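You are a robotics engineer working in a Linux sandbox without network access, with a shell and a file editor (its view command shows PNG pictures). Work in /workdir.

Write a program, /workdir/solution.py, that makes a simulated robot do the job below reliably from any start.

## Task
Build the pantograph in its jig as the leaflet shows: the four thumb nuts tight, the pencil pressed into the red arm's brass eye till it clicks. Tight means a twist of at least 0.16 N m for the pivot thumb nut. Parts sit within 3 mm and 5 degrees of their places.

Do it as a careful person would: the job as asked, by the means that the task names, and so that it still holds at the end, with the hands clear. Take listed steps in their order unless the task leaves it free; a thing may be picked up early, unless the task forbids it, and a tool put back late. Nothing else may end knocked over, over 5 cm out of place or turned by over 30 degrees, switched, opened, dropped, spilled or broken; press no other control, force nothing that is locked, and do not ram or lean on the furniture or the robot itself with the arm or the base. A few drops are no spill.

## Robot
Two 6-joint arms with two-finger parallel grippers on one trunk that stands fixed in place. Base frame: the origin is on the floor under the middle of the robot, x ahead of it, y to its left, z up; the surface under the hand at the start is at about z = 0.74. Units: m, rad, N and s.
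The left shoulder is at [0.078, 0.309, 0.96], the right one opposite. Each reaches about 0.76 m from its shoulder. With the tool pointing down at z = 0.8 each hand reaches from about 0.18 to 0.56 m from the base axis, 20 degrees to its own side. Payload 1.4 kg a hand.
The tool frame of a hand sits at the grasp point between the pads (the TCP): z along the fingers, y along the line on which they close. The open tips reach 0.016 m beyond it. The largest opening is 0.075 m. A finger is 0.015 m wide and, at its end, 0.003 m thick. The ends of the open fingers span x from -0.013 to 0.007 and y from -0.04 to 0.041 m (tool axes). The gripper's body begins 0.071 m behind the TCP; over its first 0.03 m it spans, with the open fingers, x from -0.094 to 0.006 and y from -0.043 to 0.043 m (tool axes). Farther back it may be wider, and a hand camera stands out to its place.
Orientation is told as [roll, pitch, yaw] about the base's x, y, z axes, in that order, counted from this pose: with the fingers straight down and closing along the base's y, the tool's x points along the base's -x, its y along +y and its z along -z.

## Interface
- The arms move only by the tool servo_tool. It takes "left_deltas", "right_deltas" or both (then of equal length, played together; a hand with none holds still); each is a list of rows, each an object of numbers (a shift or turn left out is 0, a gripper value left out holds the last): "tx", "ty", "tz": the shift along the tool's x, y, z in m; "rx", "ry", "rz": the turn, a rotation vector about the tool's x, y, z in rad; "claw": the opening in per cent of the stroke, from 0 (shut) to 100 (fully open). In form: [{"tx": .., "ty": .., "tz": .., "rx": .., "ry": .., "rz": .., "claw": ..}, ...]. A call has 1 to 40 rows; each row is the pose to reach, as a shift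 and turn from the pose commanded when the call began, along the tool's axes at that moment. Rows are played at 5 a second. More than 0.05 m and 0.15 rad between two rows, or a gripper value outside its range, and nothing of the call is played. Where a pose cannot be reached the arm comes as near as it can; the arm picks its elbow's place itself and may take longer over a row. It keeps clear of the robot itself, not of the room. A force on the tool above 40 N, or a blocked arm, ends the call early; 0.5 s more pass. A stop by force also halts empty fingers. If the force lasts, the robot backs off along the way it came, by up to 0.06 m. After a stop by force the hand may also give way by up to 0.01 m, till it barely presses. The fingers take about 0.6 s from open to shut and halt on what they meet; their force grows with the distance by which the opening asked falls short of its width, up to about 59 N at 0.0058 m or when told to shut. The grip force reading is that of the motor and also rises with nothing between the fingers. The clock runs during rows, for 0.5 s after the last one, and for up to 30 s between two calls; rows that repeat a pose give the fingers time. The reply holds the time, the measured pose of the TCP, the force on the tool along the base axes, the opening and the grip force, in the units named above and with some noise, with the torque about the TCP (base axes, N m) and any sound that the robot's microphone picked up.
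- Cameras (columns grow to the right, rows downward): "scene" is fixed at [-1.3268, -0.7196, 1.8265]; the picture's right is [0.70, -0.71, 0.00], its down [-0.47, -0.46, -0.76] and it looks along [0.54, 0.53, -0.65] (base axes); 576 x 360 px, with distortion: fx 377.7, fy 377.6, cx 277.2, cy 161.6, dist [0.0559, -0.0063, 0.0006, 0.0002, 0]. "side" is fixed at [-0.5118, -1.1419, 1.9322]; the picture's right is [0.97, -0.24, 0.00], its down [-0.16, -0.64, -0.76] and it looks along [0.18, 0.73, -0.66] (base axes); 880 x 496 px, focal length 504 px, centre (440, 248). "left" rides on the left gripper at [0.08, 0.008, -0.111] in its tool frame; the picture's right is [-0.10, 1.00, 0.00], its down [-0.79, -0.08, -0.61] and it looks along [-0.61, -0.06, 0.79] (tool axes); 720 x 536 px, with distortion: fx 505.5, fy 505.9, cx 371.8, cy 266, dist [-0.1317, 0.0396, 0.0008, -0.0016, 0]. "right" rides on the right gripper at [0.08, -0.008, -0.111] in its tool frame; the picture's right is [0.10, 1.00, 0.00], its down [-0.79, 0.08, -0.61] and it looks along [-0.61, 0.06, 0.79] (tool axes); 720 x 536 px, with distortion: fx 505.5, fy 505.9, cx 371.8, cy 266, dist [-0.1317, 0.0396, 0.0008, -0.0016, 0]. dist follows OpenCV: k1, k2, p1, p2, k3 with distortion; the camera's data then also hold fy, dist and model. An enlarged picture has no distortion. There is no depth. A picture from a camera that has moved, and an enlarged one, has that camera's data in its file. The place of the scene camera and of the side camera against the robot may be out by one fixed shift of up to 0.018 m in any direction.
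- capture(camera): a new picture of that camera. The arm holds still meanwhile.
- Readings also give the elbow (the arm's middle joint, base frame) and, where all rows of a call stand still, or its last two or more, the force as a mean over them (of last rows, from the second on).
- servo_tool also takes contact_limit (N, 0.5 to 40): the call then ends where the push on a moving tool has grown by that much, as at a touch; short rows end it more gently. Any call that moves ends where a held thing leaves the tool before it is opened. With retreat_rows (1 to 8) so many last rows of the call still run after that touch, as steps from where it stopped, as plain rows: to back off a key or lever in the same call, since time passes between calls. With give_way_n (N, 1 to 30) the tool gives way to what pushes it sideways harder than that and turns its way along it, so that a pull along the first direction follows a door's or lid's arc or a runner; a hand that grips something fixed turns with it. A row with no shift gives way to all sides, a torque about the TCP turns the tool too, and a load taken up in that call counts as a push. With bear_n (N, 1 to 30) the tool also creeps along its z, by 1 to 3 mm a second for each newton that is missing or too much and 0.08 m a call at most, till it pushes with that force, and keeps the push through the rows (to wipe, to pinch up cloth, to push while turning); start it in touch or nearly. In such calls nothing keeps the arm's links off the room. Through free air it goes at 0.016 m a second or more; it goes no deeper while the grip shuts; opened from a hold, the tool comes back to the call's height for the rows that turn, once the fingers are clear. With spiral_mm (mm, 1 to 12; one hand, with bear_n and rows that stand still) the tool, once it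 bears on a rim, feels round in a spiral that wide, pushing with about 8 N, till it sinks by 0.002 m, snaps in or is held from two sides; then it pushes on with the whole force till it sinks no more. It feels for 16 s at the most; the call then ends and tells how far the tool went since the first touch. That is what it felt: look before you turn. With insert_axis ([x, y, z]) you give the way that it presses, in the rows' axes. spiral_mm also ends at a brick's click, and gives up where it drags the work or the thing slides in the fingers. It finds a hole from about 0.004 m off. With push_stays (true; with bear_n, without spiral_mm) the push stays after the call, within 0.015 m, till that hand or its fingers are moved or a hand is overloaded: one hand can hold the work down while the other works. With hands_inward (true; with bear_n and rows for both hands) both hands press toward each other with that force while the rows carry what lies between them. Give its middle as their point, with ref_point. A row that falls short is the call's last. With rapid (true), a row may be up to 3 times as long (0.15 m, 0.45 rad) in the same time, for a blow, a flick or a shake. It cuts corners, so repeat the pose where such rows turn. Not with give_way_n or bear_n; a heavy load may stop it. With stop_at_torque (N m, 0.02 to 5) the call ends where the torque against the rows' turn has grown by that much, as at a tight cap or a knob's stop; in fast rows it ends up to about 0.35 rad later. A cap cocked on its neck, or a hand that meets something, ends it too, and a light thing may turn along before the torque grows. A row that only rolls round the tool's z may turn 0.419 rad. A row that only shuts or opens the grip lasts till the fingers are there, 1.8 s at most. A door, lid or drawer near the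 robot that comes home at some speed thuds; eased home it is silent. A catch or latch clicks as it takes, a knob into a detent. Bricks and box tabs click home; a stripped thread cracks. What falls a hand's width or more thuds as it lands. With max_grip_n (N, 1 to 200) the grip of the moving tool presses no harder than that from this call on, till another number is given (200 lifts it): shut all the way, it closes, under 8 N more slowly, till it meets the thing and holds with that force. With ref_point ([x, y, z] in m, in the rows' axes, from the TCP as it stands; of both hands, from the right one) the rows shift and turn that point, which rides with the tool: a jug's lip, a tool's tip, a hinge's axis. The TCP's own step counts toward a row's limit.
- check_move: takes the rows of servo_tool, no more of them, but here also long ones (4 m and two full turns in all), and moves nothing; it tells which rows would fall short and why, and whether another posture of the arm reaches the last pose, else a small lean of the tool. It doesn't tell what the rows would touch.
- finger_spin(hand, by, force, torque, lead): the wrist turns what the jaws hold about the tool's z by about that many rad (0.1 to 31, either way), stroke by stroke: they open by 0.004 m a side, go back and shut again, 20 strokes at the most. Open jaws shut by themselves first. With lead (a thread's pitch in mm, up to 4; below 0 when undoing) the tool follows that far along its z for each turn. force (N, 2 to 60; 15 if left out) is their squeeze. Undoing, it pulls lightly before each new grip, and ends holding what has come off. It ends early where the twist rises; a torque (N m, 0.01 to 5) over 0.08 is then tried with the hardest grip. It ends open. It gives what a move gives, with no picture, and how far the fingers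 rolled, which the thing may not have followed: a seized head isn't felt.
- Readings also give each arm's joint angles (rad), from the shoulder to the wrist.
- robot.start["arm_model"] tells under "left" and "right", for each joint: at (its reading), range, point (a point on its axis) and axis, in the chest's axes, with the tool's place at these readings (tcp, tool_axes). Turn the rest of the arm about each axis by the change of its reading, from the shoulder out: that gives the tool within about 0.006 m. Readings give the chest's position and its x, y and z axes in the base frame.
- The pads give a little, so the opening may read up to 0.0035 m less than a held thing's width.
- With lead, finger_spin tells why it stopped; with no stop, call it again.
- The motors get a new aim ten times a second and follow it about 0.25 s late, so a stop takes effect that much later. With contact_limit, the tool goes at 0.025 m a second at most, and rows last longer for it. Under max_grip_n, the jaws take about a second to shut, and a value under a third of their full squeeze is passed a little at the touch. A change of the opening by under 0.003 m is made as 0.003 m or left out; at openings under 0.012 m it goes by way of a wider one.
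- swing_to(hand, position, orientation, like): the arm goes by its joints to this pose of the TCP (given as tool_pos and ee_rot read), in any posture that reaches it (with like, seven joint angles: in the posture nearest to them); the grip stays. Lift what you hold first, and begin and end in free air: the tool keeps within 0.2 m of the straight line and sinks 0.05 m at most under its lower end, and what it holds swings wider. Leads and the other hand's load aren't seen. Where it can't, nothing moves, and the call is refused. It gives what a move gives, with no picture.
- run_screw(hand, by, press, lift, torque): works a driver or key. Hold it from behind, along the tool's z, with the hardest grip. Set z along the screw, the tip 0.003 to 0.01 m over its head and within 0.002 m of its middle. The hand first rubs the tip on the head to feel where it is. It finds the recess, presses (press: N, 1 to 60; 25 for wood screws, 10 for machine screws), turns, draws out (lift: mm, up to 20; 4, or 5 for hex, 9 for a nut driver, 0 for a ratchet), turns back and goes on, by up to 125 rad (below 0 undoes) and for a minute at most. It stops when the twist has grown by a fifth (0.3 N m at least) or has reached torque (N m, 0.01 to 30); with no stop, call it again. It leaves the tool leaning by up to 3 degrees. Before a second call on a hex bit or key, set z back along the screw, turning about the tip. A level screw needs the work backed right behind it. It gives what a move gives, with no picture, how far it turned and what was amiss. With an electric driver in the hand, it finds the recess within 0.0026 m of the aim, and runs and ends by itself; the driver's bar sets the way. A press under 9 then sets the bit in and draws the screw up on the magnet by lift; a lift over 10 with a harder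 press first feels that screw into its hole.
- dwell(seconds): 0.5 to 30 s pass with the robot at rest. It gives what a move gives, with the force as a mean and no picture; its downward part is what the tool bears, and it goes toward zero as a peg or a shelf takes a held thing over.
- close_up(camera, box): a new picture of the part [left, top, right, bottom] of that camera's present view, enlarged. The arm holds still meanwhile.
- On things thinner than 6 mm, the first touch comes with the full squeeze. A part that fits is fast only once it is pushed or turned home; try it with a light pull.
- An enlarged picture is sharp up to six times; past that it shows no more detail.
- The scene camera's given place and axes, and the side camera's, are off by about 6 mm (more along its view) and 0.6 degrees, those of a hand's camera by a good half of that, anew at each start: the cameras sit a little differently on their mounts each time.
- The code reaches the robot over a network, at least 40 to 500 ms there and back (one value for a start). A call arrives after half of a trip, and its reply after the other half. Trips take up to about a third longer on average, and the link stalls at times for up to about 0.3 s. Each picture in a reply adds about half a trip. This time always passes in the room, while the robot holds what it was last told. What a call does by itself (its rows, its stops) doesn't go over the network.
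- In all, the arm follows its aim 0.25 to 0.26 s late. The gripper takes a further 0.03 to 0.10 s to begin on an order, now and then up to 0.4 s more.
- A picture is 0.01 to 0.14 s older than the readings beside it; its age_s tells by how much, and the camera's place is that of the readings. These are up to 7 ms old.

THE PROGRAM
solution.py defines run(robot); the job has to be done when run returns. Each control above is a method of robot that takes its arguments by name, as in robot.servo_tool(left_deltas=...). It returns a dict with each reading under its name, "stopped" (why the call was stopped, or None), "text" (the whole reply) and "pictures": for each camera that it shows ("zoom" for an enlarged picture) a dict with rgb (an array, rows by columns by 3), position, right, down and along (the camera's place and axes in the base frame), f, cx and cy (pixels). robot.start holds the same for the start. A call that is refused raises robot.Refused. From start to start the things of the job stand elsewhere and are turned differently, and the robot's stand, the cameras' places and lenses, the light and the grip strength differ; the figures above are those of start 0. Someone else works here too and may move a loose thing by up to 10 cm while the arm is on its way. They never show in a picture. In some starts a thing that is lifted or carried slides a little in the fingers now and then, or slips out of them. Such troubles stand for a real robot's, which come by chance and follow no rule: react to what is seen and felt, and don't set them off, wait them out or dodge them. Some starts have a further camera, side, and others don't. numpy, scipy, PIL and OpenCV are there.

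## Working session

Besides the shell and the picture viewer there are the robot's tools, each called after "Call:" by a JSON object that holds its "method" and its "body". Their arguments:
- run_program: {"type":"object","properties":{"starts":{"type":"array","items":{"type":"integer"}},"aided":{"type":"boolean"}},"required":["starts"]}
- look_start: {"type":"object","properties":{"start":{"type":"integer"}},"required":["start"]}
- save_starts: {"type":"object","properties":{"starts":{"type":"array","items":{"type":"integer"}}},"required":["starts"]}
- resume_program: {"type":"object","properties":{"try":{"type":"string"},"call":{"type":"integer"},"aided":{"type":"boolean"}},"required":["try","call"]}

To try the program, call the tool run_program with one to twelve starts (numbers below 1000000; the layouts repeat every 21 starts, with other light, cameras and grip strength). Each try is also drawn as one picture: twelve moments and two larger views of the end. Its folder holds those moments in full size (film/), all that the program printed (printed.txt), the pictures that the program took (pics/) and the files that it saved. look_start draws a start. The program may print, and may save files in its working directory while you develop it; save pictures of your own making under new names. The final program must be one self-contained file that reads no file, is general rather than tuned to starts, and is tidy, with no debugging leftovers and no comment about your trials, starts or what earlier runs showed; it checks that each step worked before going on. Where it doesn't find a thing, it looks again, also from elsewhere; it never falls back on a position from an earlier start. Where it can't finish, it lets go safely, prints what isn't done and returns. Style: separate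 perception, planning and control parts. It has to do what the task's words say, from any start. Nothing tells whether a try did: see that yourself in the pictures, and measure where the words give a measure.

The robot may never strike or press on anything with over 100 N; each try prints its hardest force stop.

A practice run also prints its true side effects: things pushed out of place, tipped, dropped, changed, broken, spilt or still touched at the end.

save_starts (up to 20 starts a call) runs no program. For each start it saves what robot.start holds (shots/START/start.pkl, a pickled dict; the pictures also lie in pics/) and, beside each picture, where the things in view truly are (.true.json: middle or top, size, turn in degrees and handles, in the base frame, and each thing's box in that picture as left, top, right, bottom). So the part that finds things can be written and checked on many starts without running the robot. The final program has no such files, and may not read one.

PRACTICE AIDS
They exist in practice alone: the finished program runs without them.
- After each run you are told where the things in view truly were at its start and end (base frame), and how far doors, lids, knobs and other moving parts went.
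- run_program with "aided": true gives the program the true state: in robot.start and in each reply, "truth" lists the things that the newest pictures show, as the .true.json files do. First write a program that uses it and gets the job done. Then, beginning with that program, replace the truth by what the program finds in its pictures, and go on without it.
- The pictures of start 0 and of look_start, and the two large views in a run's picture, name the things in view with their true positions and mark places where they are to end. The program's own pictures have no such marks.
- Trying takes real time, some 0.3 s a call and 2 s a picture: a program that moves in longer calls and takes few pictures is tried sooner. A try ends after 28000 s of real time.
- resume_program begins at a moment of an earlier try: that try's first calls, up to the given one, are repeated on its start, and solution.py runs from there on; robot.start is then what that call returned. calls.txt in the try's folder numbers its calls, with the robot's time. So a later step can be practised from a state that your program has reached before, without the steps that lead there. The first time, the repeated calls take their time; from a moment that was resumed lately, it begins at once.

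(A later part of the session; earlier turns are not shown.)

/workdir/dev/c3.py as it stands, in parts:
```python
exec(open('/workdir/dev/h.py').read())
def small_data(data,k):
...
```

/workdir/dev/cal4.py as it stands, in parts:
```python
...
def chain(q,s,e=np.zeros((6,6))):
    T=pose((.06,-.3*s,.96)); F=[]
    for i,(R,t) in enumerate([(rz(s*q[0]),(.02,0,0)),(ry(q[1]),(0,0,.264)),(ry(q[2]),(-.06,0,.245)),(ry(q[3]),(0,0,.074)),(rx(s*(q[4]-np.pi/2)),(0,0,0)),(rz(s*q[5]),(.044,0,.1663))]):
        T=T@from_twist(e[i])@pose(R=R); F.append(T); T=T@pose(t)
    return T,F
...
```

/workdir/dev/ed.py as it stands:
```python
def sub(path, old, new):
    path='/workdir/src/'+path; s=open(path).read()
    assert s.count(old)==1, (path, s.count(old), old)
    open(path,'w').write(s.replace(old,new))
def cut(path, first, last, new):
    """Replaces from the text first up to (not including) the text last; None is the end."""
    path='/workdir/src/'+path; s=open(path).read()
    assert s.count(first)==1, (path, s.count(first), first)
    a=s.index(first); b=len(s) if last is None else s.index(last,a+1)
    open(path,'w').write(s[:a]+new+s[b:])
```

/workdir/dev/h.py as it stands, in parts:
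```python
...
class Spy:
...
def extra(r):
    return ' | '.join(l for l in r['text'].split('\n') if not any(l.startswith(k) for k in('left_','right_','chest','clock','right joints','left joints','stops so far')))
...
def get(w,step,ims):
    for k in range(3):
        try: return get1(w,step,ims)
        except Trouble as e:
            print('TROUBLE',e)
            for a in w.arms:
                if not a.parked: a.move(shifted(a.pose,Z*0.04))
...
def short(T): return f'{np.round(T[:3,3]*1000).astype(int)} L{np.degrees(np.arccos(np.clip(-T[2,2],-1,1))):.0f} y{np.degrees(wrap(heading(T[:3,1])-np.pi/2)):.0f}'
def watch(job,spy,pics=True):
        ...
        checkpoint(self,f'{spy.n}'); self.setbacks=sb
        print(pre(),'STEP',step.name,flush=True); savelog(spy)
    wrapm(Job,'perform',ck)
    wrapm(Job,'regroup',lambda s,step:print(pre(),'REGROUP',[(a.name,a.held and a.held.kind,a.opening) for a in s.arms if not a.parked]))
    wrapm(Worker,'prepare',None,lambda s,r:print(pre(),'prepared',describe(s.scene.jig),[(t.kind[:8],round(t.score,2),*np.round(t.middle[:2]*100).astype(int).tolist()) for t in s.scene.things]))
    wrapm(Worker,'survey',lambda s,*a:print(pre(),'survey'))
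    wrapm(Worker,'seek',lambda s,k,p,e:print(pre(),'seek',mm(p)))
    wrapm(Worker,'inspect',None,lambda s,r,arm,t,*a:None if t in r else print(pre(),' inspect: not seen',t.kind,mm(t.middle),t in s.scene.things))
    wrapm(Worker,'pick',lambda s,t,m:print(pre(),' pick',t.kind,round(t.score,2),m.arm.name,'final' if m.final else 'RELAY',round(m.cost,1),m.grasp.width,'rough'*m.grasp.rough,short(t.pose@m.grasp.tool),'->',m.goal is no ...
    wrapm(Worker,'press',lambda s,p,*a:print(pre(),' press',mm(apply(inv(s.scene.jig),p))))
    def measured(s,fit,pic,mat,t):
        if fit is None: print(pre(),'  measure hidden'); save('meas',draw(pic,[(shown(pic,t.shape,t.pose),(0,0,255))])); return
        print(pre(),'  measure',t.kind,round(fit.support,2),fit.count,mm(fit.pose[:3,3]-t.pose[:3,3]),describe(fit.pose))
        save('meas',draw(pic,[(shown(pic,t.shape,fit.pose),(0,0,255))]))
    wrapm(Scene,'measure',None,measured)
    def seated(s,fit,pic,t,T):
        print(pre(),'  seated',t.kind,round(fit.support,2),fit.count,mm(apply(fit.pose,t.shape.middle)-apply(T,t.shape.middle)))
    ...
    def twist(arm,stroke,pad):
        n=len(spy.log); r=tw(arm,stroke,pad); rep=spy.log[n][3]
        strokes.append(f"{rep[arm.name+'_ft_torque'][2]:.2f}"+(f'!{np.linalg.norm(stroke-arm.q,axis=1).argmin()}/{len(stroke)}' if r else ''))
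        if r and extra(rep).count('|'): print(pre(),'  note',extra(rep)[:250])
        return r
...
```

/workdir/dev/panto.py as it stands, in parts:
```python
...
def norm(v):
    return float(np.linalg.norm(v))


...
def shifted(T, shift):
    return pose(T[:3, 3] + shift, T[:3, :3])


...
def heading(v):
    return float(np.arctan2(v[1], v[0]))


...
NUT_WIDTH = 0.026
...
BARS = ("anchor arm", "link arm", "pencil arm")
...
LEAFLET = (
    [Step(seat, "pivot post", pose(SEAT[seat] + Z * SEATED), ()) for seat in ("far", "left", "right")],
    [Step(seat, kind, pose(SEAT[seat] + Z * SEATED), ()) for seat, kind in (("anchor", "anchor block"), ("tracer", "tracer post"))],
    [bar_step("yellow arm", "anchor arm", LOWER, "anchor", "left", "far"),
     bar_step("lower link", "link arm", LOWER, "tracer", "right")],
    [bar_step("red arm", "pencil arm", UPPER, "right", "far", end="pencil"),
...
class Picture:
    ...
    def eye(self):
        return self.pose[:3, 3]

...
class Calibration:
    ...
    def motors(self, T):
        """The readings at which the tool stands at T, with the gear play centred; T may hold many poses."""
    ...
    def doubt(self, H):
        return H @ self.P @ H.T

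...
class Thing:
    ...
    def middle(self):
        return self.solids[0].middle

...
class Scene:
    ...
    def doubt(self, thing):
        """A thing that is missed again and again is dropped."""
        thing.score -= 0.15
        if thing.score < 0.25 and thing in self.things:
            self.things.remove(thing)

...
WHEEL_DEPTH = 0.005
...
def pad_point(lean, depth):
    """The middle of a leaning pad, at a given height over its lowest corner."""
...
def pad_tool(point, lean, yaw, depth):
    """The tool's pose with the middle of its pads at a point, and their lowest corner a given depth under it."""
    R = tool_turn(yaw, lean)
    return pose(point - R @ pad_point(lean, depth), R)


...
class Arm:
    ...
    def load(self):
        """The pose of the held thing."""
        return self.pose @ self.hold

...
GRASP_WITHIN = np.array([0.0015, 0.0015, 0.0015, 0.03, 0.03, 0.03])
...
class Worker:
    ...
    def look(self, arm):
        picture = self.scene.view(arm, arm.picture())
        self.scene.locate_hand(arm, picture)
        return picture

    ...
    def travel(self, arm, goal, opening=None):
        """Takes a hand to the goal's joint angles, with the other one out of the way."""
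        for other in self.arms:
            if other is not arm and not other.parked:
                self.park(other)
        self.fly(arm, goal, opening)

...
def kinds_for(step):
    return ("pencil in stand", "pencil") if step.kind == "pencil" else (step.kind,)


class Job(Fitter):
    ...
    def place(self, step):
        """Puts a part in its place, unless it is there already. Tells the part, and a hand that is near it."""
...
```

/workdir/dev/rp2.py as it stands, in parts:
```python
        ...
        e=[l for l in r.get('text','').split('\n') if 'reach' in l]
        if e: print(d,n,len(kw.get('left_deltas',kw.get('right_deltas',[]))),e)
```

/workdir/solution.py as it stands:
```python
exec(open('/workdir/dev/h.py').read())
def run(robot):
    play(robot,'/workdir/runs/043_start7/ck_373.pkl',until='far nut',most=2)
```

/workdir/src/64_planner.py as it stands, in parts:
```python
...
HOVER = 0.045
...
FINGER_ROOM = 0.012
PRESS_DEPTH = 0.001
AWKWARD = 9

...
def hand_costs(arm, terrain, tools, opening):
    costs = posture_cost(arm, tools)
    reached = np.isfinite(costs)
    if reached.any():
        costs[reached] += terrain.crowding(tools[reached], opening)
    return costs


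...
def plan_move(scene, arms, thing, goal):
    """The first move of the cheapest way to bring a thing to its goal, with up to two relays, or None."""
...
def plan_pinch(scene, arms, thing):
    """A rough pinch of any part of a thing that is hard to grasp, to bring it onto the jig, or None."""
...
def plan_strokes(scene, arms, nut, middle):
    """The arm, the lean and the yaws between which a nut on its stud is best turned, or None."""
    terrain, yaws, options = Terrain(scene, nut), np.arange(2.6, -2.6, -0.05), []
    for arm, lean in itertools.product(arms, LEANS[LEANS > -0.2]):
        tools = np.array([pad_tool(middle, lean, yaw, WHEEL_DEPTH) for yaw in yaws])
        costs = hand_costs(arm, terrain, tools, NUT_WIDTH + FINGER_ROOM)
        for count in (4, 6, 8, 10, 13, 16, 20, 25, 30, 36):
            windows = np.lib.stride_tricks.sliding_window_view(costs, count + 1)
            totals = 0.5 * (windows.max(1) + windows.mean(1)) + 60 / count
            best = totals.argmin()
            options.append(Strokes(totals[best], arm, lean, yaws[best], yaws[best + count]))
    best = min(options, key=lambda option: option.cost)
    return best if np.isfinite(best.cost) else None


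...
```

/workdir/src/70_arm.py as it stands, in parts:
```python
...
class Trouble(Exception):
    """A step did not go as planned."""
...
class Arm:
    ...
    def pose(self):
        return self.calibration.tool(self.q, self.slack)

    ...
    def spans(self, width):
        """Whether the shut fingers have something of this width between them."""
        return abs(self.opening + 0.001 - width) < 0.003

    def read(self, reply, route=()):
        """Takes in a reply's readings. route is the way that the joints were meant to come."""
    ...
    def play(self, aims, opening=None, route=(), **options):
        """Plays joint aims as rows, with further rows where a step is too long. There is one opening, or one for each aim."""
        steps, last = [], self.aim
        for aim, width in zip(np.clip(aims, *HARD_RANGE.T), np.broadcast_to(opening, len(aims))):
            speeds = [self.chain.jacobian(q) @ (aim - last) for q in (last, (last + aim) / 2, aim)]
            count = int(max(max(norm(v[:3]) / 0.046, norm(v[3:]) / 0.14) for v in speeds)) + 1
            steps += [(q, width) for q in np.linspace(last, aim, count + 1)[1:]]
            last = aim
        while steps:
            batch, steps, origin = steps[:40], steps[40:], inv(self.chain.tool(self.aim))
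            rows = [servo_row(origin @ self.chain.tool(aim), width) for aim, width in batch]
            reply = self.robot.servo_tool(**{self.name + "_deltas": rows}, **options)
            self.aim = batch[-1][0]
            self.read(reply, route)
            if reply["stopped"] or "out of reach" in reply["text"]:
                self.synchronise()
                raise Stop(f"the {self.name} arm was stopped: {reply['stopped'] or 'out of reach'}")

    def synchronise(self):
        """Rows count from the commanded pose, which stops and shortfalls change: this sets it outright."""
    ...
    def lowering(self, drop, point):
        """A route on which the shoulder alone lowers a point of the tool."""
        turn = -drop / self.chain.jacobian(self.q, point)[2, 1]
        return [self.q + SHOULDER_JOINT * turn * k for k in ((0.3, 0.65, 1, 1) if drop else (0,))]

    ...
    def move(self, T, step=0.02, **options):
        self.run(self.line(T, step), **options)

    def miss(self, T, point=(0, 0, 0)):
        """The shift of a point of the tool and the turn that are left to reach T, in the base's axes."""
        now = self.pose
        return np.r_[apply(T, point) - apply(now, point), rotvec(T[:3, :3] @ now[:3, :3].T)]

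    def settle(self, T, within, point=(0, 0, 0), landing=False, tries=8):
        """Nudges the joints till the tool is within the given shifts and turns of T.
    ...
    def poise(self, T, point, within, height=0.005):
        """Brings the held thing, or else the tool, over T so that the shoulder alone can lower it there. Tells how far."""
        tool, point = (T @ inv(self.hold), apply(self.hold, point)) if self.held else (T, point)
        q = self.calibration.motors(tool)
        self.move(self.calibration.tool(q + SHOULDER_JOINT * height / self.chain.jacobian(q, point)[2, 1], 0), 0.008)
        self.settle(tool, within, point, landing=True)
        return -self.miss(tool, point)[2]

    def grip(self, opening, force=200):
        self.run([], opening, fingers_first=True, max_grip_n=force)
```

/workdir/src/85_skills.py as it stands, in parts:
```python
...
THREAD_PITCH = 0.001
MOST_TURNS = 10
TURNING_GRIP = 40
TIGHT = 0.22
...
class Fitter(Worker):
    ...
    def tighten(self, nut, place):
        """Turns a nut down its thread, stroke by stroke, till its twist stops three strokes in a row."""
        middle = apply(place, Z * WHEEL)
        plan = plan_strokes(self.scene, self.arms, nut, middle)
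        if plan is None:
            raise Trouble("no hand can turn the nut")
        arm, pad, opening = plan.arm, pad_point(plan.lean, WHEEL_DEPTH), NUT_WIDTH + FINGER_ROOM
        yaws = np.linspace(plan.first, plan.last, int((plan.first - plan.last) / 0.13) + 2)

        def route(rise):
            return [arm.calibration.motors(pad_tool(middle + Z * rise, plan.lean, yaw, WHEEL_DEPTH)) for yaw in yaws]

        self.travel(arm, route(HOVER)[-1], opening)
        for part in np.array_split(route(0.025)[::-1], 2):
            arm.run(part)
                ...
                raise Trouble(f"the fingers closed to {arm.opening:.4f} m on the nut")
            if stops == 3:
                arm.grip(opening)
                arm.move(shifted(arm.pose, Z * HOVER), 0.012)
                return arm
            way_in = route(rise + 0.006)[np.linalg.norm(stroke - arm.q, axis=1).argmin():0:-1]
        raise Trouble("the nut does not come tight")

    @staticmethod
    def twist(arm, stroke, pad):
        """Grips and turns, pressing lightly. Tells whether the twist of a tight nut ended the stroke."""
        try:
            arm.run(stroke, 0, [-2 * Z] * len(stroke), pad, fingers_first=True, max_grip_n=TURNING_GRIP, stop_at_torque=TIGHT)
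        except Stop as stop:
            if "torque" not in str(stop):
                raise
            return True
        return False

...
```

```bash
cd /workdir; cut -c1-200 runs/044_start7/printed.txt | head -30; grep STEP runs/043_start7/printed.txt
```

```text
[ck 373 call 373 t=0]
[373 0s] STEP far nut
Traceback (most recent call last):
  File "<string>", line 204, in play
  File "/workdir/dev/panto.py", line 2452, in build
    self.perform(step)
    ~~~~~~~~~~~~^^^^^^
  File "<string>", line 106, in g
  File "/workdir/dev/panto.py", line 2331, in perform
    {"pencil": self.fit_pencil, "thumb nut": self.fit_nut, "joint": self.bed_down}.get(step.kind, self.fit_part)(step)
    ~~~~~~~~~~~~~~~~~~~~~~~~~~~~~~~~~~~~~~~~~~~~~~~~~~~~~~~~~~~~~~~~~~~~~~~~~~~~~~~~~~~~~~~~~~~~~~~~~~~~~~~~~~~~^^^^^^
  File "/workdir/dev/panto.py", line 2355, in fit_nut
    nut, arm = self.place(step)
               ~~~~~~~~~~^^^^^^
  File "/workdir/dev/panto.py", line 2339, in place
    move = self.fetch(step)
  File "/workdir/dev/panto.py", line 2285, in fetch
    self.pick(thing, move)
    ~~~~~~~~~^^^^^^^^^^^^^
  File "<string>", line 105, in g
  File "<string>", line 127, in <lambda>
TypeError: can't multiply sequence by non-int of type 'numpy.bool'
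                                                                                                                                                                                                        
[69 154s] STEP far
[97 198s] STEP left
[125 238s] STEP right
[161 290s] STEP anchor
[191 336s] STEP tracer
[255 446s] STEP yellow arm
[279 484s] STEP lower link
[302 519s] STEP red arm
[342 589s] STEP upper link
[373 632s] STEP far nut
[489 935s] STEP left nut
[615 1257s] STEP right nut
[737 1569s] STEP tracer nut
[855 1874s] STEP tracer nut
[925 2094s] STEP tracer nut
[1000 2332s] STEP pencil
```

```bash
cd /workdir; sed -i "s/'lying'\*(t.pose\[2,2\]<0.9)/'lying'*int(t.pose[2,2]<0.9)/" dev/h.py; grep -c "int(t.pose" dev/h.py
```

```text
1
```

Call:
{"method": "resume_program", "body": {"try": "043_start7", "call": 373}}

```text
start 7: the program ran to its end; ended at 1958 s after 515 calls; force stops 0; side effects: none; picture: runs/045_start7/film.png
truly, at the start (base frame, m): pivot post middle [0.355, -0.392, 0.767], turned -41.0 degrees; tracer post middle [0.694, -0.36, 0.749], turned -59.0 degrees; pivot post middle [0.359, -0.301, 0.767], turned 150.0 degrees; pivot post middle [0.676, -0.27, 0.767], turned -115.0 degrees; anchor block middle [0.492, -0.446, 0.763], turned 133.0 degrees; anchor arm middle [0.39, 0.278, 0.759], turned 167.0 degrees; link arm middle [0.399, 0.317, 0.759], turned 167.0 degrees; pencil arm middle [0.408, 0.356, 0.759], turned 167.0 degrees; link arm middle [0.416, 0.395, 0.759], turned 167.0 degrees; pivot thumb nut middle [0.303, -0.37, 0.747], turned 109.0 degrees; pivot thumb nut middle [0.308, -0.282, 0.747], turned -30.0 degrees; pivot thumb nut middle [0.609, -0.438, 0.747], turned -117.0 degrees; pivot thumb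 nut middle [0.403, -0.278, 0.747], turned 173.0 degrees; pantograph pencil middle [0.416, -0.453, 0.783], turned -67.0 degrees; pencil stand middle [0.416, -0.453, 0.762], turned -67.0 degrees; post holder middle [0.515, -0.355, 0.749], turned -90.0 degrees
truly, at the end (base frame, m): pivot post middle [0.557, -0.02, 0.771], turned -1.0 degrees; tracer post middle [0.343, -0.02, 0.771], turned 88.0 degrees; pivot post middle [0.45, 0.07, 0.771], turned 178.0 degrees; anchor block middle [0.343, 0.16, 0.767], turned -180.0 degrees; anchor arm middle [0.45, 0.07, 0.777], turned 140.0 degrees; link arm middle [0.397, -0.065, 0.777], turned 140.0 degrees; pencil arm middle [0.451, -0.11, 0.783], turned -140.0 degrees; link arm middle [0.396, 0.025, 0.783], turned -140.0 degrees; pivot thumb nut middle [0.45, -0.11, 0.793], turned 119.0 degrees; pivot thumb nut middle [0.45, 0.07, 0.793], turned -90.0 degrees; pivot thumb nut middle [0.343, -0.02, 0.793], turned -86.0 degrees; pivot thumb nut middle [0.557, -0.02, 0.793], turned 168.0 degrees; pantograph pencil middle [0.416, -0.453, 0.783], turned -67.0 degrees; side upright middle [0.46, 0.585, 0.845], turned -90.0 degrees; pencil stand middle [0.416, -0.453, 0.762], turned -67.0 degrees; brass thumb nut middle [0.355, 0.56, 0.747], turned -90.0 degrees
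                                                                                                                                                                                                                                                                                                                                                                                                                                                                                                                                                                                                                                                                                                                                                                                                                                                                                                                                                                                                                                                                                                                                                                                                                                                                                                                                                                                                                                                                                                                                                                                                                                                                                                                                                                                                                                                                                                                                                                                                                                                                                                                                                                                                                                                                                                                                                                                                                                                                                 RESULT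 1958s {'far nut': 2} undone ['far nut', 'pencil', 'far joint', 'left joint', 'right joint', 'tracer joint']
```

```bash
cd /workdir; cut -c1-330 runs/045_start7/printed.txt | head -40
```

```text
[ck 373 call 373 t=0]
[373 0s] STEP far nut
[377 642s]  pick thumb nut 0.79 right final 2.7 0.026  [ 429 -290  759] L28 y15 -> [567 -25 805] L28 y34 
[381 649s]   measure thumb nut 0.79 81 [ 0.5  0.3 -0.2] [ 434.1 -288.6  739.8] yaw -0 tilt 1.3
[389 660s]   hold 0.82 82 [-0.7  0.2  0.9] [ 0.1 -1.2 -0. ] 0.0243
[392 662s]   hold 0.8 82 [-1.   0.3  1.4] [ 0.2 -1.1 -0.1] 0.0243
[396 668s]   work [213.6  -1.   36.9] tilt 0.7 [-1.4, -0.2, 6.0] 
[400 672s]   hold 0.79 82 [-1.   0.3  1.4] [ 0.2 -1.2 -0.1] 0.0243
[404 678s]   work [213.6  -0.6  31.1] tilt 0.8 [-0.1, 0.8, 2.9] 
[408 681s]   seated thumb nut 0.73 79 [-0.1 -0.4  5.7]
[408 681s]  strokes ('right', array([ 41.,  86., -17.]))
[484 930s]   twists 0.04 0.05 0.06 0.06 0.08 0.11 0.05 0.07 0.04 0.10 0.06 0.07 0.06 0.10 0.06 0.08 0.05 0.08 0.10 0.04 0.07
far nut: the fingers do not get round the nut
[484 930s] REGROUP [('right', None, 0.0381)]
[ck 485 call 485 t=932]
[485 932s] STEP far nut
[486 932s]   seated thumb nut 0.76 68 [-0.2  0.1  0.2]
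[486 932s]  strokes ('left', array([ 41.,  23., -80.]))
[501 968s]   twists -0.31!9/14
far nut: the fingers do not get round the nut
[501 968s] REGROUP [('left', None, 0.0381)]
[ck 502 call 502 t=970]
[502 970s] STEP left nut
[508 987s]  pick thumb nut 0.77 right final 2.6 0.026  [ 339 -301  759] L20 y60 -> [455  58 805] L20 y49 
[512 992s]   measure thumb nut 0.76 76 [-1.9  0.  -0.3] [ 339.3 -298.2  739.7] yaw -1 tilt 1.8
[519 1003s]   hold 0.77 79 [-1.9  0.3  0.2] [-0.2 -1.3  0.1] 0.0246
[522 1005s]   hold 0.82 79 [-2.2  0.4  0.6] [-0.4 -1.4  0.1] 0.0246
[525 1010s]   work [107.3  89.1  36.2] tilt 0.4 [-3.2, -2.0, 5.6] 
[529 1014s]   hold 0.89 79 [-2.4  0.5  0.8] [-0.6 -1.5  0.2] 0.0246
[532 1019s]   work [106.4  88.4  29.5] tilt 0.5 [0.2, 0.3, 4.3] 
[536 1022s]   seated thumb nut 0.77 75 [-0.4 -0.3  5.6]
[536 1022s]  strokes ('left', array([  0.,  23., -80.]))
[629 1306s]   twists 0.06 0.07 0.07 0.09 0.06 0.07 0.05 0.08 0.05 0.08 0.08 0.09 0.04 0.07 0.06 0.02 0.04 0.06 0.06 0.06 0.08 -0.24!7/14 -0.21!0/14 -0.29!0/14
[631 1306s]   seated thumb nut 0.72 74 [-0.6 -0.5 -0.1]
[ck 631 call 631 t=1306]
[631 1306s] STEP right nut
[635 1316s]  pick thumb nut 0.76 right final 2.0 0.026  [ 338 -387  759] L1 y-15 -> [ 468 -119  805] L0 y34 
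[639 1321s]   measure thumb nut 0.73 74 [-0.  -0.1  1.1] [ 339.8 -387.8  741.2] yaw -1 tilt 1.2
[648 1333s]   hold 0.74 74 [-2.4  0.4  2.4] [-0.1 -0.3  0. ] 0.0246
[651 1335s]   hold 0.74 74 [-2.7  0.4  2.9] [-0.3 -0.6 -0. ] 0.0246
```

```bash
cd /workdir; ls -l --time-style=full-iso runs/044_start7/{solution.py,ck_373.pkl,printed.txt} runs/045_start7/{solution.py,ck_*,printed.txt,film.png} | awk '{print $7,$9}'; ls -l --time-style=full-iso runs/043_start7/{solution.py,ck_*,film.png} | awk '{print $7,$9}' | sort; cut -c1-330 runs/045_start7/printed.txt | grep -E "twists|strokes|seated"|tail -8
```

```text
01:14:18.136020350 runs/044_start7/ck_373.pkl
01:14:29.311160443 runs/044_start7/printed.txt
01:04:57.043058835 runs/044_start7/solution.py
01:15:30.397363005 runs/045_start7/ck_373.pkl
01:22:37.810875945 runs/045_start7/ck_485.pkl
01:23:33.922131709 runs/045_start7/ck_502.pkl
01:30:54.556381465 runs/045_start7/ck_631.pkl
01:39:54.946723762 runs/045_start7/ck_757.pkl
00:00:00.000000000 runs/045_start7/film.png
01:50:46.331496048 runs/045_start7/printed.txt
01:15:27.738456533 runs/045_start7/solution.py
00:00:00.000000000 runs/043_start7/film.png
00:02:31.839849599 runs/043_start7/ck_855.pkl
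00:08:18.034115166 runs/043_start7/ck_925.pkl
00:14:50.862245689 runs/043_start7/ck_1000.pkl
23:10:09.922280106 runs/043_start7/solution.py
23:15:30.134922150 runs/043_start7/ck_69.pkl
23:16:50.263437482 runs/043_start7/ck_97.pkl
23:18:11.128158761 runs/043_start7/ck_125.pkl
23:19:50.740570159 runs/043_start7/ck_161.pkl
23:21:18.849364930 runs/043_start7/ck_191.pkl
23:24:54.351962779 runs/043_start7/ck_255.pkl
23:26:00.202002929 runs/043_start7/ck_279.pkl
23:27:02.532978511 runs/043_start7/ck_302.pkl
23:29:10.845361907 runs/043_start7/ck_342.pkl
23:30:29.511140443 runs/043_start7/ck_373.pkl
23:41:07.149041699 runs/043_start7/ck_489.pkl
23:46:27.287007278 runs/043_start7/ck_615.pkl
23:54:30.644887462 runs/043_start7/ck_737.pkl
[661 1346s]   seated thumb nut 0.67 75 [-0.3 -0.4  6.6]
[661 1346s]  strokes ('right', array([  0.,  86., -17.]))
[755 1623s]   twists 0.08 0.04 0.03 0.06 0.07 0.08 0.06 0.11 0.08 0.04 0.04 0.08 0.07 0.07 0.05 0.08 0.04 0.08 0.07 0.07 0.05 -0.23!10/14 -0.33!0/14 -0.27!0/14
[757 1623s]   seated thumb nut 0.66 74 [-0.2 -0.3  0.1]
[799 1676s]   seated thumb nut 0.73 78 [0.1 0.1 5.8]
[799 1676s]  strokes ('left', array([   0.,    3., -100.]))
[883 1950s]   twists 0.06 0.02 0.10 0.02 0.05 0.09 0.06 0.10 0.06 0.06 0.06 0.07 0.04 0.04 0.05 0.06 0.08 0.05 0.07 0.07 0.09 -0.25!4/14 -0.31!0/14 -0.33!0/14
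[885 1950s]   seated thumb nut 0.73 75 [-0.4  0.2  1. ]
```

```bash
cd /workdir; cat dev/lg.py; python - <<'E'
import pickle,numpy as np
L=pickle.load(open('/workdir/runs/045_start7/log.pkl','rb'))
for e in L:
    if 474<=e[0]<=484 or 490<=e[0]<=501 or 622<=e[0]<=629:
        h='right' if e[0]<486 else 'left'; r=e[3]
        rows=e[2].get(h+'_deltas',[])
        print(e[0],e[1][:5],len(rows),r.get('clock'),r.get(h+'_tool_pos'),r.get(h+'_contact_force'),r.get(h+'_ft_torque'),r.get(h+'_opening'),(r.get('stopped') or '')[:90], rows and np.round([rows[-1][k]*1000 for k in('tx','ty','tz')],1) if len(rows)==1 else '')
E
```

```text
import pickle,sys,numpy as np
run,a,b=sys.argv[1],int(sys.argv[2]),int(sys.argv[3])
only=sys.argv[4] if len(sys.argv)>4 else None
for n,name,kw,r in pickle.load(open(f'/workdir/runs/{run}/log.pkl','rb')):
    if a<=n<=b:
        if name in('capture','close_up'):
            if not only: print(n,name,kw.get('camera'))
            continue
        if only and only not in kw: continue
        h=kw.get('hand') or ('left' if 'left_deltas' in kw else 'right'); rows=kw.get(h+'_deltas',[])
        print(n,f"{r['clock']:.0f}",name[:5],h[0],len(rows),'claw',rows and rows[-1].get('claw') is not None and round(rows[-1]['claw']*.75),'p',np.round(np.array(r[h+'_tool_pos'])*1000,1).tolist(),'r',np.round(np.degrees(r[h+'_ee_rot'])).astype(int).tolist(),'F',r[h+'_contact_force'],'T',r[h+'_ft_torque'],'o',r[h+'_opening'],r[h+'_finger_force'],r.get('heard') or '',(r['stopped'] or '')[:70])
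474 servo 17 906.7 [0.5553, -0.0174, 0.8021] [-3.5, -4.5, 1.5] [0.03, -0.04, 0.04] 0.0246  
475 servo 22 912.0 [0.5566, -0.0265, 0.8012] [-4.4, -1.4, 1.1] [0.0, -0.05, -0.03] 0.0378  
476 servo 1 913.0 [0.5558, -0.0262, 0.8027] [2.9, 0.4, -1.4] [-0.01, -0.05, -0.02] 0.0378  [-27.9  -2.2 -24.6]
477 servo 1 913.9 [0.5539, -0.0264, 0.8027] [3.8, 2.2, -0.7] [-0.13, 0.01, -0.02] 0.0378  [11.9 -0.2 11. ]
478 servo 1 914.8 [0.5543, -0.0269, 0.8038] [2.6, 0.5, -0.5] [-0.06, 0.02, -0.06] 0.0378  [ 0.9 -0.6 -0.7]
479 servo 17 920.5 [0.5552, -0.0164, 0.8027] [-4.4, -5.2, 1.2] [0.06, -0.12, 0.07] 0.0243  
480 servo 22 925.8 [0.5647, -0.023, 0.8153] [-0.7, -0.3, 2.7] [-0.01, -0.01, -0.05] 0.0384  
481 servo 1 926.8 [0.5642, -0.0228, 0.8148] [-2.3, -0.9, 3.3] [0.07, -0.03, 0.0] 0.0381  [9.4 4.9 2.4]
482 servo 1 927.7 [0.5639, -0.0228, 0.8148] [-3.4, -1.1, 3.3] [0.03, 0.01, -0.03] 0.0381  [ 0.3 -0.2  0.1]
483 servo 1 928.6 [0.5638, -0.0227, 0.8147] [-4.6, -0.7, 3.2] [0.06, 0.0, -0.01] 0.0381  [ 0.6 -0.5 -0.1]
484 servo 1 929.5 [0.5638, -0.0225, 0.8146] [-4.8, -1.5, 4.1] [0.06, 0.02, 0.0] 0.0381  [ 0.1 -0.3 -0. ]
490 servo 10 947.9 [0.5487, -0.0242, 0.837] [5.3, -2.5, -1.4] [0.0, 0.06, -0.08] 0.0381  
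491 captu 0 None None None None None  
492 servo 8 950.5 [0.5499, -0.0291, 0.8331] [-5.9, 4.9, 0.2] [-0.06, 0.01, -0.05] 0.0381  
493 captu 0 None None None None None  
494 servo 5 952.5 [0.551, -0.0259, 0.8119] [-0.6, 0.2, 1.4] [-0.03, 0.06, 0.04] 0.0381  
495 servo 17 958.9 [0.5512, -0.0206, 0.8169] [4.0, -1.7, 3.0] [0.08, -0.02, -0.31] 0.0243 stopped in row 14 (left hand): the torque grew by the amount asked; the commanded pose is  
496 swing 0 959.8 [0.5512, -0.0204, 0.8173] [-2.2, 1.4, 0.8] [0.01, -0.05, 0.04] 0.0243  
497 servo 17 964.1 [0.5591, -0.036, 0.8211] [-4.2, 4.0, 1.9] [0.02, 0.0, -0.06] 0.0381  
498 servo 1 965.0 [0.5613, -0.0328, 0.8226] [0.8, -2.6, 2.6] [0.07, -0.06, -0.01] 0.0381  [-18.    2.8 -14.1]
499 servo 1 966.0 [0.5606, -0.0337, 0.8211] [-1.2, 2.0, 2.6] [0.08, -0.07, 0.02] 0.0381  [19.1  2.1 12.2]
500 servo 1 966.9 [0.5602, -0.0339, 0.8207] [-3.2, 3.4, 2.7] [0.04, -0.07, -0.01] 0.0381  [3.3 1.2 2.6]
501 servo 1 967.8 [0.56, -0.0329, 0.8209] [0.0, -1.0, 3.5] [0.0, -0.06, -0.01] 0.0381  [-1.4  3.8  3.2]
622 servo 17 1295.2 [0.4474, 0.0638, 0.8068] [6.0, -1.0, 2.8] [-0.07, 0.05, -0.21] 0.0246 stopped in row 5 (left hand): the torque grew by the amount asked; the commanded pose is n 
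623 swing 0 1296.1 [0.4471, 0.0645, 0.8066] [-2.1, 1.3, -0.1] [-0.08, -0.04, 0.06] 0.0243  
624 servo 9 1298.9 [0.446, 0.0661, 0.8092] [-1.3, 1.0, 0.7] [0.04, 0.04, -0.01] 0.0384  
625 servo 1 1299.8 [0.4495, 0.0656, 0.8098] [-0.3, 0.8, 0.0] [0.04, 0.04, 0.01] 0.0384  [ -4.2  -5.8 -10.4]
626 servo 17 1301.8 [0.4497, 0.065, 0.8096] [5.8, -1.1, 2.7] [0.05, 0.07, -0.29] 0.0243 stopped in row 5 (left hand): the torque grew by the amount asked; the commanded pose is n 
627 swing 0 1302.7 [0.4497, 0.0654, 0.8098] [-2.5, 0.8, 0.0] [0.04, -0.01, 0.09] 0.0243  
628 servo 3 1304.2 [0.4492, 0.0653, 0.8098] [-2.4, 2.1, -0.7] [0.01, -0.03, 0.03] 0.0381  
629 servo 5 1306.0 [0.4489, 0.0644, 0.8528] [0.6, 0.1, -2.0] [0.0, -0.07, 0.03] 0.0381  
```

```bash
cd /workdir; python - <<'E'
import sys; sys.path.insert(0,'dev')
from ed import *
sub('70_arm.py','''        steps, last = [], self.aim
''','''        steps, last, pace = [], self.aim, 2 if options.get("rapid") else 1
''')
sub('70_arm.py','count = int(max(max(norm(v[:3]) / 0.046, norm(v[3:]) / 0.14) for v in speeds)) + 1','count = int(max(max(norm(v[:3]) / 0.046, norm(v[3:]) / 0.14) for v in speeds) / pace) + 1')
sub('64_planner.py','costs = hand_costs(arm, terrain, tools, NUT_WIDTH + FINGER_ROOM)','costs = hand_costs(arm, terrain, tools, NUT_OPENING)')
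sub('64_planner.py','for count in (4, 6, 8, 10, 13, 16, 20, 25, 30, 36):','for count in (4, 6, 8, 10, 13, 16, 20, 25, 30, 36, 44, 52, 60):')
sub('64_planner.py','totals = 0.5 * (windows.max(1) + windows.mean(1)) + 60 / count','totals = 0.5 * (windows.max(1) + windows.mean(1)) + 90 / count')
sub('64_planner.py','PRESS_DEPTH = 0.001\n','NUT_OPENING = NUT_WIDTH + 0.02\nPRESS_DEPTH = 0.001\n')
cut('85_skills.py','        arm, pad, opening = plan.arm','    @staticmethod','''        arm, pad = plan.arm, pad_point(plan.lean, WHEEL_DEPTH)
        yaws = np.linspace(plan.first, plan.last, int((plan.first - plan.last) / 0.2) + 2)

        def tools(rise):
            return [pad_tool(middle + Z * rise, plan.lean, yaw, WHEEL_DEPTH) for yaw in yaws]

        def route(rise):
            return [arm.calibration.motors(tool) for tool in tools(rise)]

        self.travel(arm, route(HOVER)[-1], NUT_OPENING)
        for part in np.array_split(route(0.025)[::-1], 2):
            arm.run(part)
            self.look(arm)
        height, way_in, stops = nut.pose[2, 3] - place[2, 3], [], 0
        for turns in np.arange(0, MOST_TURNS, (plan.first - plan.last) / (2 * np.pi)):
            rise = max(height - turns * THREAD_PITCH, 0.0015)
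            arm.run(way_in + [route(rise + k)[0] for k in (0.004, 0.002, 0)], NUT_OPENING, fingers_first=True, rapid=True)
            self.straddle(arm, tools(rise)[0], pad)
            stroke = route(rise)
            stops = stops + 1 if self.twist(arm, stroke[1:], pad) else 0
            if arm.opening < NUT_WIDTH / 2:
                self.scene.doubt(nut)
            if not arm.spans(NUT_WIDTH):
                raise Trouble(f"the fingers closed to {arm.opening:.4f} m on the nut")
            if stops == 3:
                arm.grip(NUT_OPENING)
                arm.move(shifted(arm.pose, Z * HOVER), 0.012)
                return arm
            way_in = route(rise + 0.004)[np.linalg.norm(stroke - arm.q, axis=1).argmin():0:-1]
        raise Trouble("the nut does not come tight")

    @staticmethod
    def straddle(arm, tool, pad):
        """Settles the open fingers beside a nut, and comes anew from above if one of them has caught on it."""
        within = GRASP_WITHIN * (1.7, 1.7, 1.5, 2, 2, 4)
        for _ in range(3):
            if arm.miss(tool, pad)[2] > -0.008 and arm.settle(tool, within, pad, tries=4) < 2.5:
                return
            arm.move(shifted(arm.pose, Z * 0.015), 0.005)
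            arm.run(arm.lowering(arm.poise(tool, pad, within, 0.015), pad))
        raise Trouble("the fingers do not get round the nut")

''')
sub('85_skills.py','fingers_first=True, max_grip_n=TURNING_GRIP, stop_at_torque=TIGHT)','fingers_first=True, rapid=True,\n                    max_grip_n=TURNING_GRIP, stop_at_torque=TIGHT)')
E
python dev/build.py; cat > solution.py <<'E'
exec(open('/workdir/dev/h.py').read())
def run(robot):
    spy=Spy(robot); job=Job(spy); arm=job.arms[0]
    arm.synchronise()
    q=arm.q.copy()
    try:
        arm.run([q+np.eye(6)[5]*0.2*k for k in range(1,5)],0,fingers_first=True,rapid=True,max_grip_n=40,stop_at_torque=0.22)
        print('rapid ok',arm.q-q,spy.clock,len(spy.log[-1][2]['right_deltas']),extra(spy.log[-1][3]))
    except Exception as e: print('ERR',repr(e))
    for e in (0.7,0.55,0.48,0.44):
        g=np.array([0,1.15-e*0.5,e,1.0,np.pi/2,0])
        try:
            arm.run([g]); print(e,np.round(arm.q-g,3),np.round(arm.pose[:3,3],3),extra(spy.log[-1][3]))
        except Exception as ex: print('ERR',e,repr(ex),extra(spy.log[-2][3]))
E
cat > dev/p2.py <<'E'
exec(open('/workdir/dev/h.py').read())
import time
for run in sys.argv[1:]:
    f=sorted(glob.glob(f'/workdir/runs/{run}/ck_*.pkl'),key=lambda f:int(f.split('_')[-1][:-4]))[0]
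    n,job=pickle.load(open(f,'rb')); S=job.scene
    for t in S.things:
        steps=[s for g in LEAFLET for s in g if t.kind in kinds_for(s)]
        if not steps or t.kind in BARS or min(norm((t.middle-a.chain.shoulder)[:2]) for a in job.arms)<0.56 and t.pose[2,2]>0.9: continue
        t0=time.time(); m=plan_move(S,job.arms,t,S.jig@steps[0].place); t1=time.time()
        txt=f'{run[4:]} {t.kind[:6]} {t.score:.2f} {np.round(t.middle[:2]*100)} r{min(norm((t.middle-a.chain.shoulder)[:2]) for a in job.arms):.3f} '+('up' if t.pose[2,2]>0.9 else f'ly{np.degrees(heading(t.pose[:3,2])):.0f}')
        txt+=' | '+(f'{m.arm.name[0]} {"F" if m.final else "R"} {m.cost:.1f} s{m.strain:.1f} w{m.grasp.width} {short(t.pose@m.grasp.tool)}' if m else 'None')+f' {t1-t0:.1f}s'
        if m is None or m.strain>6:
            p=plan_pinch(S,job.arms,t)
            txt+=' | pinch '+(f'{p.arm.name[0]} s{p.strain:.1f} w{p.grasp.width:.3f} {short(t.pose@p.grasp.tool)} tilt {(t.pose@p.grasp.tool)[2,1]:.2f}' if p else 'None')+f' {time.time()-t1:.1f}s'
        print(txt,flush=True)
E
python dev/p2.py 043_start{0,1,2,3,4,5} > /tmp/a.txt 2>&1 & python dev/p2.py 043_start{6,7,8,9,10,11} > /tmp/b.txt 2>&1; wait; cat /tmp/a.txt /tmp/b.txt
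```

```text
start0 tracer 0.68 [ 44. -31.] r0.379 ly-25 | r R 9.1 s0.1 w0.018 [ 436 -312  758] L11 y-25 2.8s
start0 pivot  0.75 [ 70. -34.] r0.642 up | r F 3.4 s0.9 w0.018 [ 698 -336  775] L41 y-44 0.1s
start0 thumb  0.77 [ 65. -27.] r0.593 up | r F 2.6 s0.2 w0.026 [ 647 -272  759] L28 y-3 0.1s
start0 thumb  0.79 [ 66. -21.] r0.604 up | r F 2.7 s0.3 w0.026 [ 653 -211  759] L28 y-15 0.1s
start0 pivot  0.83 [63.  6.] r0.619 up | l F 3.3 s0.7 w0.018 [625  60 775] L41 y-32 0.1s
start1 tracer 0.70 [ 32. -34.] r0.266 ly-4 | r R 9.2 s0.0 w0.018 [ 322 -337  759] L3 y-4 2.6s
start1 anchor 0.80 [ 62. -20.] r0.569 up | r F 3.0 s0.4 w0.032 [ 614 -198  775] L36 y-4 0.2s
start1 thumb  0.77 [ 73. -30.] r0.673 up | None 0.1s | pinch r s3.4 w0.028 [ 722 -303  759] L47 y-0 tilt 0.00 9.9s
start1 pivot  0.75 [ 64. -42.] r0.595 up | r F 3.5 s0.8 w0.018 [ 638 -420  775] L41 y15 0.1s
start1 pivot  0.66 [66. -6.] r0.647 up | r F 4.2 s0.9 w0.006 [657 -64 790] L46 y23 0.1s
start2 tracer 0.68 [ 40. -19.] r0.354 ly102 | l F 6.0 s0.9 w0.006 [ 391 -164  757] L46 y-78 0.2s
start2 pivot  0.61 [63. -8.] r0.614 up | l F 5.3 s1.7 w0.006 [631 -80 789] L58 y-33 0.1s
start2 thumb  0.78 [ 64. -28.] r0.582 up | r R 7.2 s0.9 w0.026 [ 637 -281  758] L42 y-13 0.5s
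start2 pivot  0.71 [ 74. -10.] r0.709 up | None 0.1s | pinch None 1.2s
start2 tracer 0.54 [46. 44.] r0.422 ly156 | None 0.2s | pinch l s2.3 w0.008 [430 455 779] L20 y-15 tilt -0.00 23.9s
start3 tracer 0.75 [ 45. -27.] r0.391 ly-33 | r R 10.3 s0.9 w0.018 [ 452 -270  758] L10 y-33 2.1s
start3 pivot  0.68 [ 40. -34.] r0.344 ly-110 | r F 7.4 s1.8 w0.006 [ 393 -369  756] L39 y-110 0.1s
start3 pivot  0.71 [ 74. -31.] r0.676 up | r F 4.5 s0.9 w0.006 [ 731 -316  790] L50 y16 0.1s
start3 thumb  0.69 [ 64. -39.] r0.589 up | r F 3.9 s0.9 w0.026 [ 639 -393  758] L49 y35 0.1s
start4 tracer 0.71 [ 75. -24.] r0.692 ly65 | None 0.1s | pinch r s5.3 w0.028 [ 742 -236  763] L50 y-3 tilt -0.00 9.3s
start4 pivot  0.77 [ 72. -40.] r0.669 up | r F 4.5 s1.3 w0.018 [ 718 -393  775] L50 y-30 0.1s
start4 thumb  0.81 [ 74. -45.] r0.696 up | r F 4.7 s1.7 w0.026 [ 734 -449  757] L54 y-0 0.1s
start4 anchor 0.78 [ 81. -27.] r0.752 up | None 0.1s | pinch r s9.5 w0.008 [ 797 -275  787] L68 y2 tilt 0.00 3.6s
start5 thumb  0.78 [ 67. -29.] r0.611 up | r F 2.9 s0.5 w0.026 [ 666 -293  759] L35 y0 0.1s
start5 thumb  0.49 [ 70. -24.] r0.640 up | r F 7.0 s4.2 w0.026 [ 694 -245  758] L50 y45 0.1s
start6 thumb  0.72 [ 62. -38.] r0.564 up | r R 7.9 s1.2 w0.026 [ 614 -380  759] L20 y-3 0.7s
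start6 anchor 0.78 [ 76. -33.] r0.700 up | r F 5.5 s1.5 w0.006 [ 755 -328  786] L54 y11 0.1s
start7 tracer 0.69 [ 72. -34.] r0.666 ly-70 | None 0.2s | pinch r s2.5 w0.024 [ 708 -348  761] L44 y13 tilt -0.00 16.6s
start7 thumb  0.76 [ 65. -44.] r0.604 up | r F 2.7 s0.3 w0.026 [ 644 -434  759] L28 y-16 0.1s
start7 pivot  0.74 [ 70. -26.] r0.646 up | r F 3.3 s0.8 w0.018 [ 700 -262  775] L41 y-21 0.1s
start8 tracer 0.68 [ 49. -26.] r0.434 ly-147 | r R 10.2 s0.7 w0.018 [ 484 -268  758] L37 y33 1.6s
start8 thumb  0.80 [ 72. -10.] r0.685 up | r R 9.5 s2.7 w0.026 [ 712 -105  758] L46 y21 0.4s
start8 thumb  0.80 [ 76. -30.] r0.696 up | r R 10.8 s3.7 w0.026 [ 751 -300  757] L55 y30 0.4s
start8 pivot  0.51 [75. 10.] r0.720 up | None 0.1s | pinch l s3.2 w0.008 [739 103 794] L59 y-16 tilt -0.00 5.3s
start9 anchor 0.79 [ 66. -43.] r0.616 up | r F 3.3 s0.8 w0.032 [ 659 -424  775] L42 y-45 0.2s
start9 tracer 0.74 [ 62. -12.] r0.590 ly42 | r R 10.1 s1.0 w0.018 [ 618 -121  759] L27 y42 2.8s
start10 pivot  0.67 [ 79. -36.] r0.733 up | r F 7.3 s3.6 w0.006 [ 786 -364  789] L58 y-5 0.1s
start10 thumb  0.80 [ 68. -15.] r0.636 up | r F 3.6 s0.9 w0.026 [ 672 -145  758] L46 y-2 0.1s
start10 tracer 0.71 [69.  4.] r0.682 ly41 | None 0.2s | pinch l s3.5 w0.032 [680  41 760] L47 y-14 tilt 0.00 18.3s
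start11 tracer 0.67 [ 40. -42.] r0.359 ly12 | r R 9.1 s0.3 w0.018 [ 394 -424  758] L11 y12 2.8s
start11 pivot  0.76 [ 64. -33.] r0.579 up | r F 3.1 s0.7 w0.018 [ 634 -328  776] L34 y28 0.1s
start11 thumb  0.80 [ 66. -48.] r0.629 up | r F 3.2 s0.7 w0.026 [ 659 -475  758] L42 y-15 0.1s
start11 thumb  0.77 [ 65. -12.] r0.620 up | r F 3.2 s0.7 w0.026 [ 649 -124  758] L42 y17 0.1s
```

Call:
{"method": "run_program", "body": {"starts": [1]}}

```text
start 1: the program ran to its end; ended at 10 s after 6 calls; force stops 0; side effects: none; picture: runs/046_start1/film.png
truly, at the start (base frame, m): pivot post middle [0.662, -0.073, 0.767], turned -110.0 degrees; tracer post middle [0.331, -0.348, 0.749], turned 130.0 degrees; pivot post middle [0.404, -0.282, 0.767], turned -15.0 degrees; pivot post middle [0.644, -0.43, 0.767], turned -164.0 degrees; anchor block middle [0.619, -0.208, 0.763], turned -94.0 degrees; anchor arm middle [0.414, 0.329, 0.759], turned 166.0 degrees; link arm middle [0.424, 0.368, 0.759], turned 166.0 degrees; pencil arm middle [0.433, 0.407, 0.759], turned 166.0 degrees; link arm middle [0.442, 0.446, 0.759], turned 166.0 degrees; pivot thumb nut middle [0.371, -0.326, 0.747], turned 71.0 degrees; pivot thumb nut middle [0.301, -0.415, 0.747], turned -74.0 degrees; pivot thumb nut middle [0.51, -0.214, 0.747], turned 128.0 degrees; pivot thumb nut middle [0.734, -0.313, 0.747], turned -58.0 degrees; pantograph pencil middle [0.457, -0.427, 0.783], turned -82.0 degrees; arm rest middle [0.428, 0.388, 0.748], turned -104.0 degrees; post holder middle [0.515, -0.305, 0.749], turned -90.0 degrees
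truly, at the end (base frame, m): pivot post middle [0.662, -0.073, 0.767], turned -110.0 degrees; tracer post middle [0.331, -0.348, 0.749], turned 130.0 degrees; pivot post middle [0.404, -0.282, 0.767], turned -15.0 degrees; pivot post middle [0.644, -0.43, 0.767], turned -164.0 degrees; anchor block middle [0.619, -0.208, 0.763], turned -94.0 degrees; anchor arm middle [0.414, 0.329, 0.759], turned 166.0 degrees; link arm middle [0.424, 0.368, 0.759], turned 166.0 degrees; pencil arm middle [0.433, 0.407, 0.759], turned 166.0 degrees; link arm middle [0.442, 0.446, 0.759], turned 166.0 degrees; pivot thumb nut middle [0.371, -0.326, 0.747], turned 71.0 degrees; pivot thumb nut middle [0.301, -0.415, 0.747], turned -74.0 degrees; pivot thumb nut middle [0.51, -0.214, 0.747], turned 128.0 degrees; pivot thumb nut middle [0.734, -0.313, 0.747], turned -58.0 degrees; pantograph pencil middle [0.457, -0.427, 0.783], turned -82.0 degrees; arm rest middle [0.428, 0.388, 0.748], turned -104.0 degrees; brass thumb nut middle [0.355, 0.61, 0.747], turned -90.0 degrees
rapid ok [-0.  -0.   0.  -0.  -0.   0.8] 4.4 6 
0.7 [-0. -0. -0.  0.  0.  0.] [ 0.6 -0.3  1. ] 
0.55 [ 0. -0.  0. -0.  0.  0.] [ 0.6 -0.3  1. ] 
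0.48 [-0.  -0.   0.1 -0.   0.   0. ] [ 0.6 -0.3  1. ] 
0.44 [ 0. -0.  0.  0.  0.  0.] [ 0.7 -0.3  1. ]
```

```bash
cd /workdir; python - <<'E'
import pickle,numpy as np
L=pickle.load(open('/workdir/runs/046_start1/log.pkl','rb')) if False else None
E
ls runs/046_start1; cat runs/046_start1/calls.txt; grep -v "^\[ck" runs/043_start6/printed.txt | cut -c1-420 | sed -n '2,3p;18,40p'
```

```text
calls.txt
film
film.png
pics
printed.txt
solution.py
1 0.8 s swing_to
2 4.4 s servo_tool
3 6.7 s servo_tool
4 7.9 s servo_tool
5 8.9 s servo_tool
6 9.8 s servo_tool
[69 172s] prepared [444.1  23.3 760. ] yaw 3 tilt 0.0 [('post hol', np.float64(0.83), 64, -30), ('pivot po', np.float64(0.73), 44, -25), ('thumb nu', np.float64(0.75), 41, -20), ('thumb nu', np.float64(0.78), 43, -43), ('thumb nu', np.float64(0.73), 40, -32), ('thumb nu', np.float64(0.72), 62, -38), ('anchor b', np.float64(0.78), 76, -33), ('anchor a', np.float64(0.9), 54, 30), ('link arm', 0.86, 54, 34), ('link arm'
[69 172s] STEP far
[132 300s] STEP left
[134 302s]  inspect: not seen pivot post [736.3 -22.5 748.9] True
left: the pivot post cannot be brought to its place
[134 302s] REGROUP [('left', None, 0.0747)]
[135 306s] STEP right
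[137 309s]  inspect: not seen pivot post [736.3 -22.5 748.9] True
right: the pivot post cannot be brought to its place
[137 309s] REGROUP [('left', None, 0.0747)]
[138 312s] STEP right
[140 315s]  inspect: not seen pivot post [736.3 -22.5 748.9] False
[140 315s] seek [736.3 -22.5 748.9]
[146 334s]  inspect: not seen pivot post [709.5 -60.2 759. ] True
[146 334s]  pick pivot post 0.43 right final 5.2 0.006  [707 -61 789] L57 y24 -> [553 -62 793] L58 y33
[150 338s]   measure pivot post 0.2 83 [29.3  9.4 -1. ] [738.6 -50.9 739. ] yaw -1 tilt 1.6
right: the pivot post is not where it was
[150 338s] REGROUP [('right', None, 0.0177)]
[151 342s] STEP left
[151 342s] seek [709.5 -60.2 759. ]
[155 350s]  inspect: not seen pivot post [736.7 -22.4 748.8] False
[155 350s] seek [736.7 -22.4 748.8]
[161 360s] survey
[179 408s]  inspect: not seen pivot post [735.1 -21.8 748.9] True
left: the pivot post cannot be brought to its place
```

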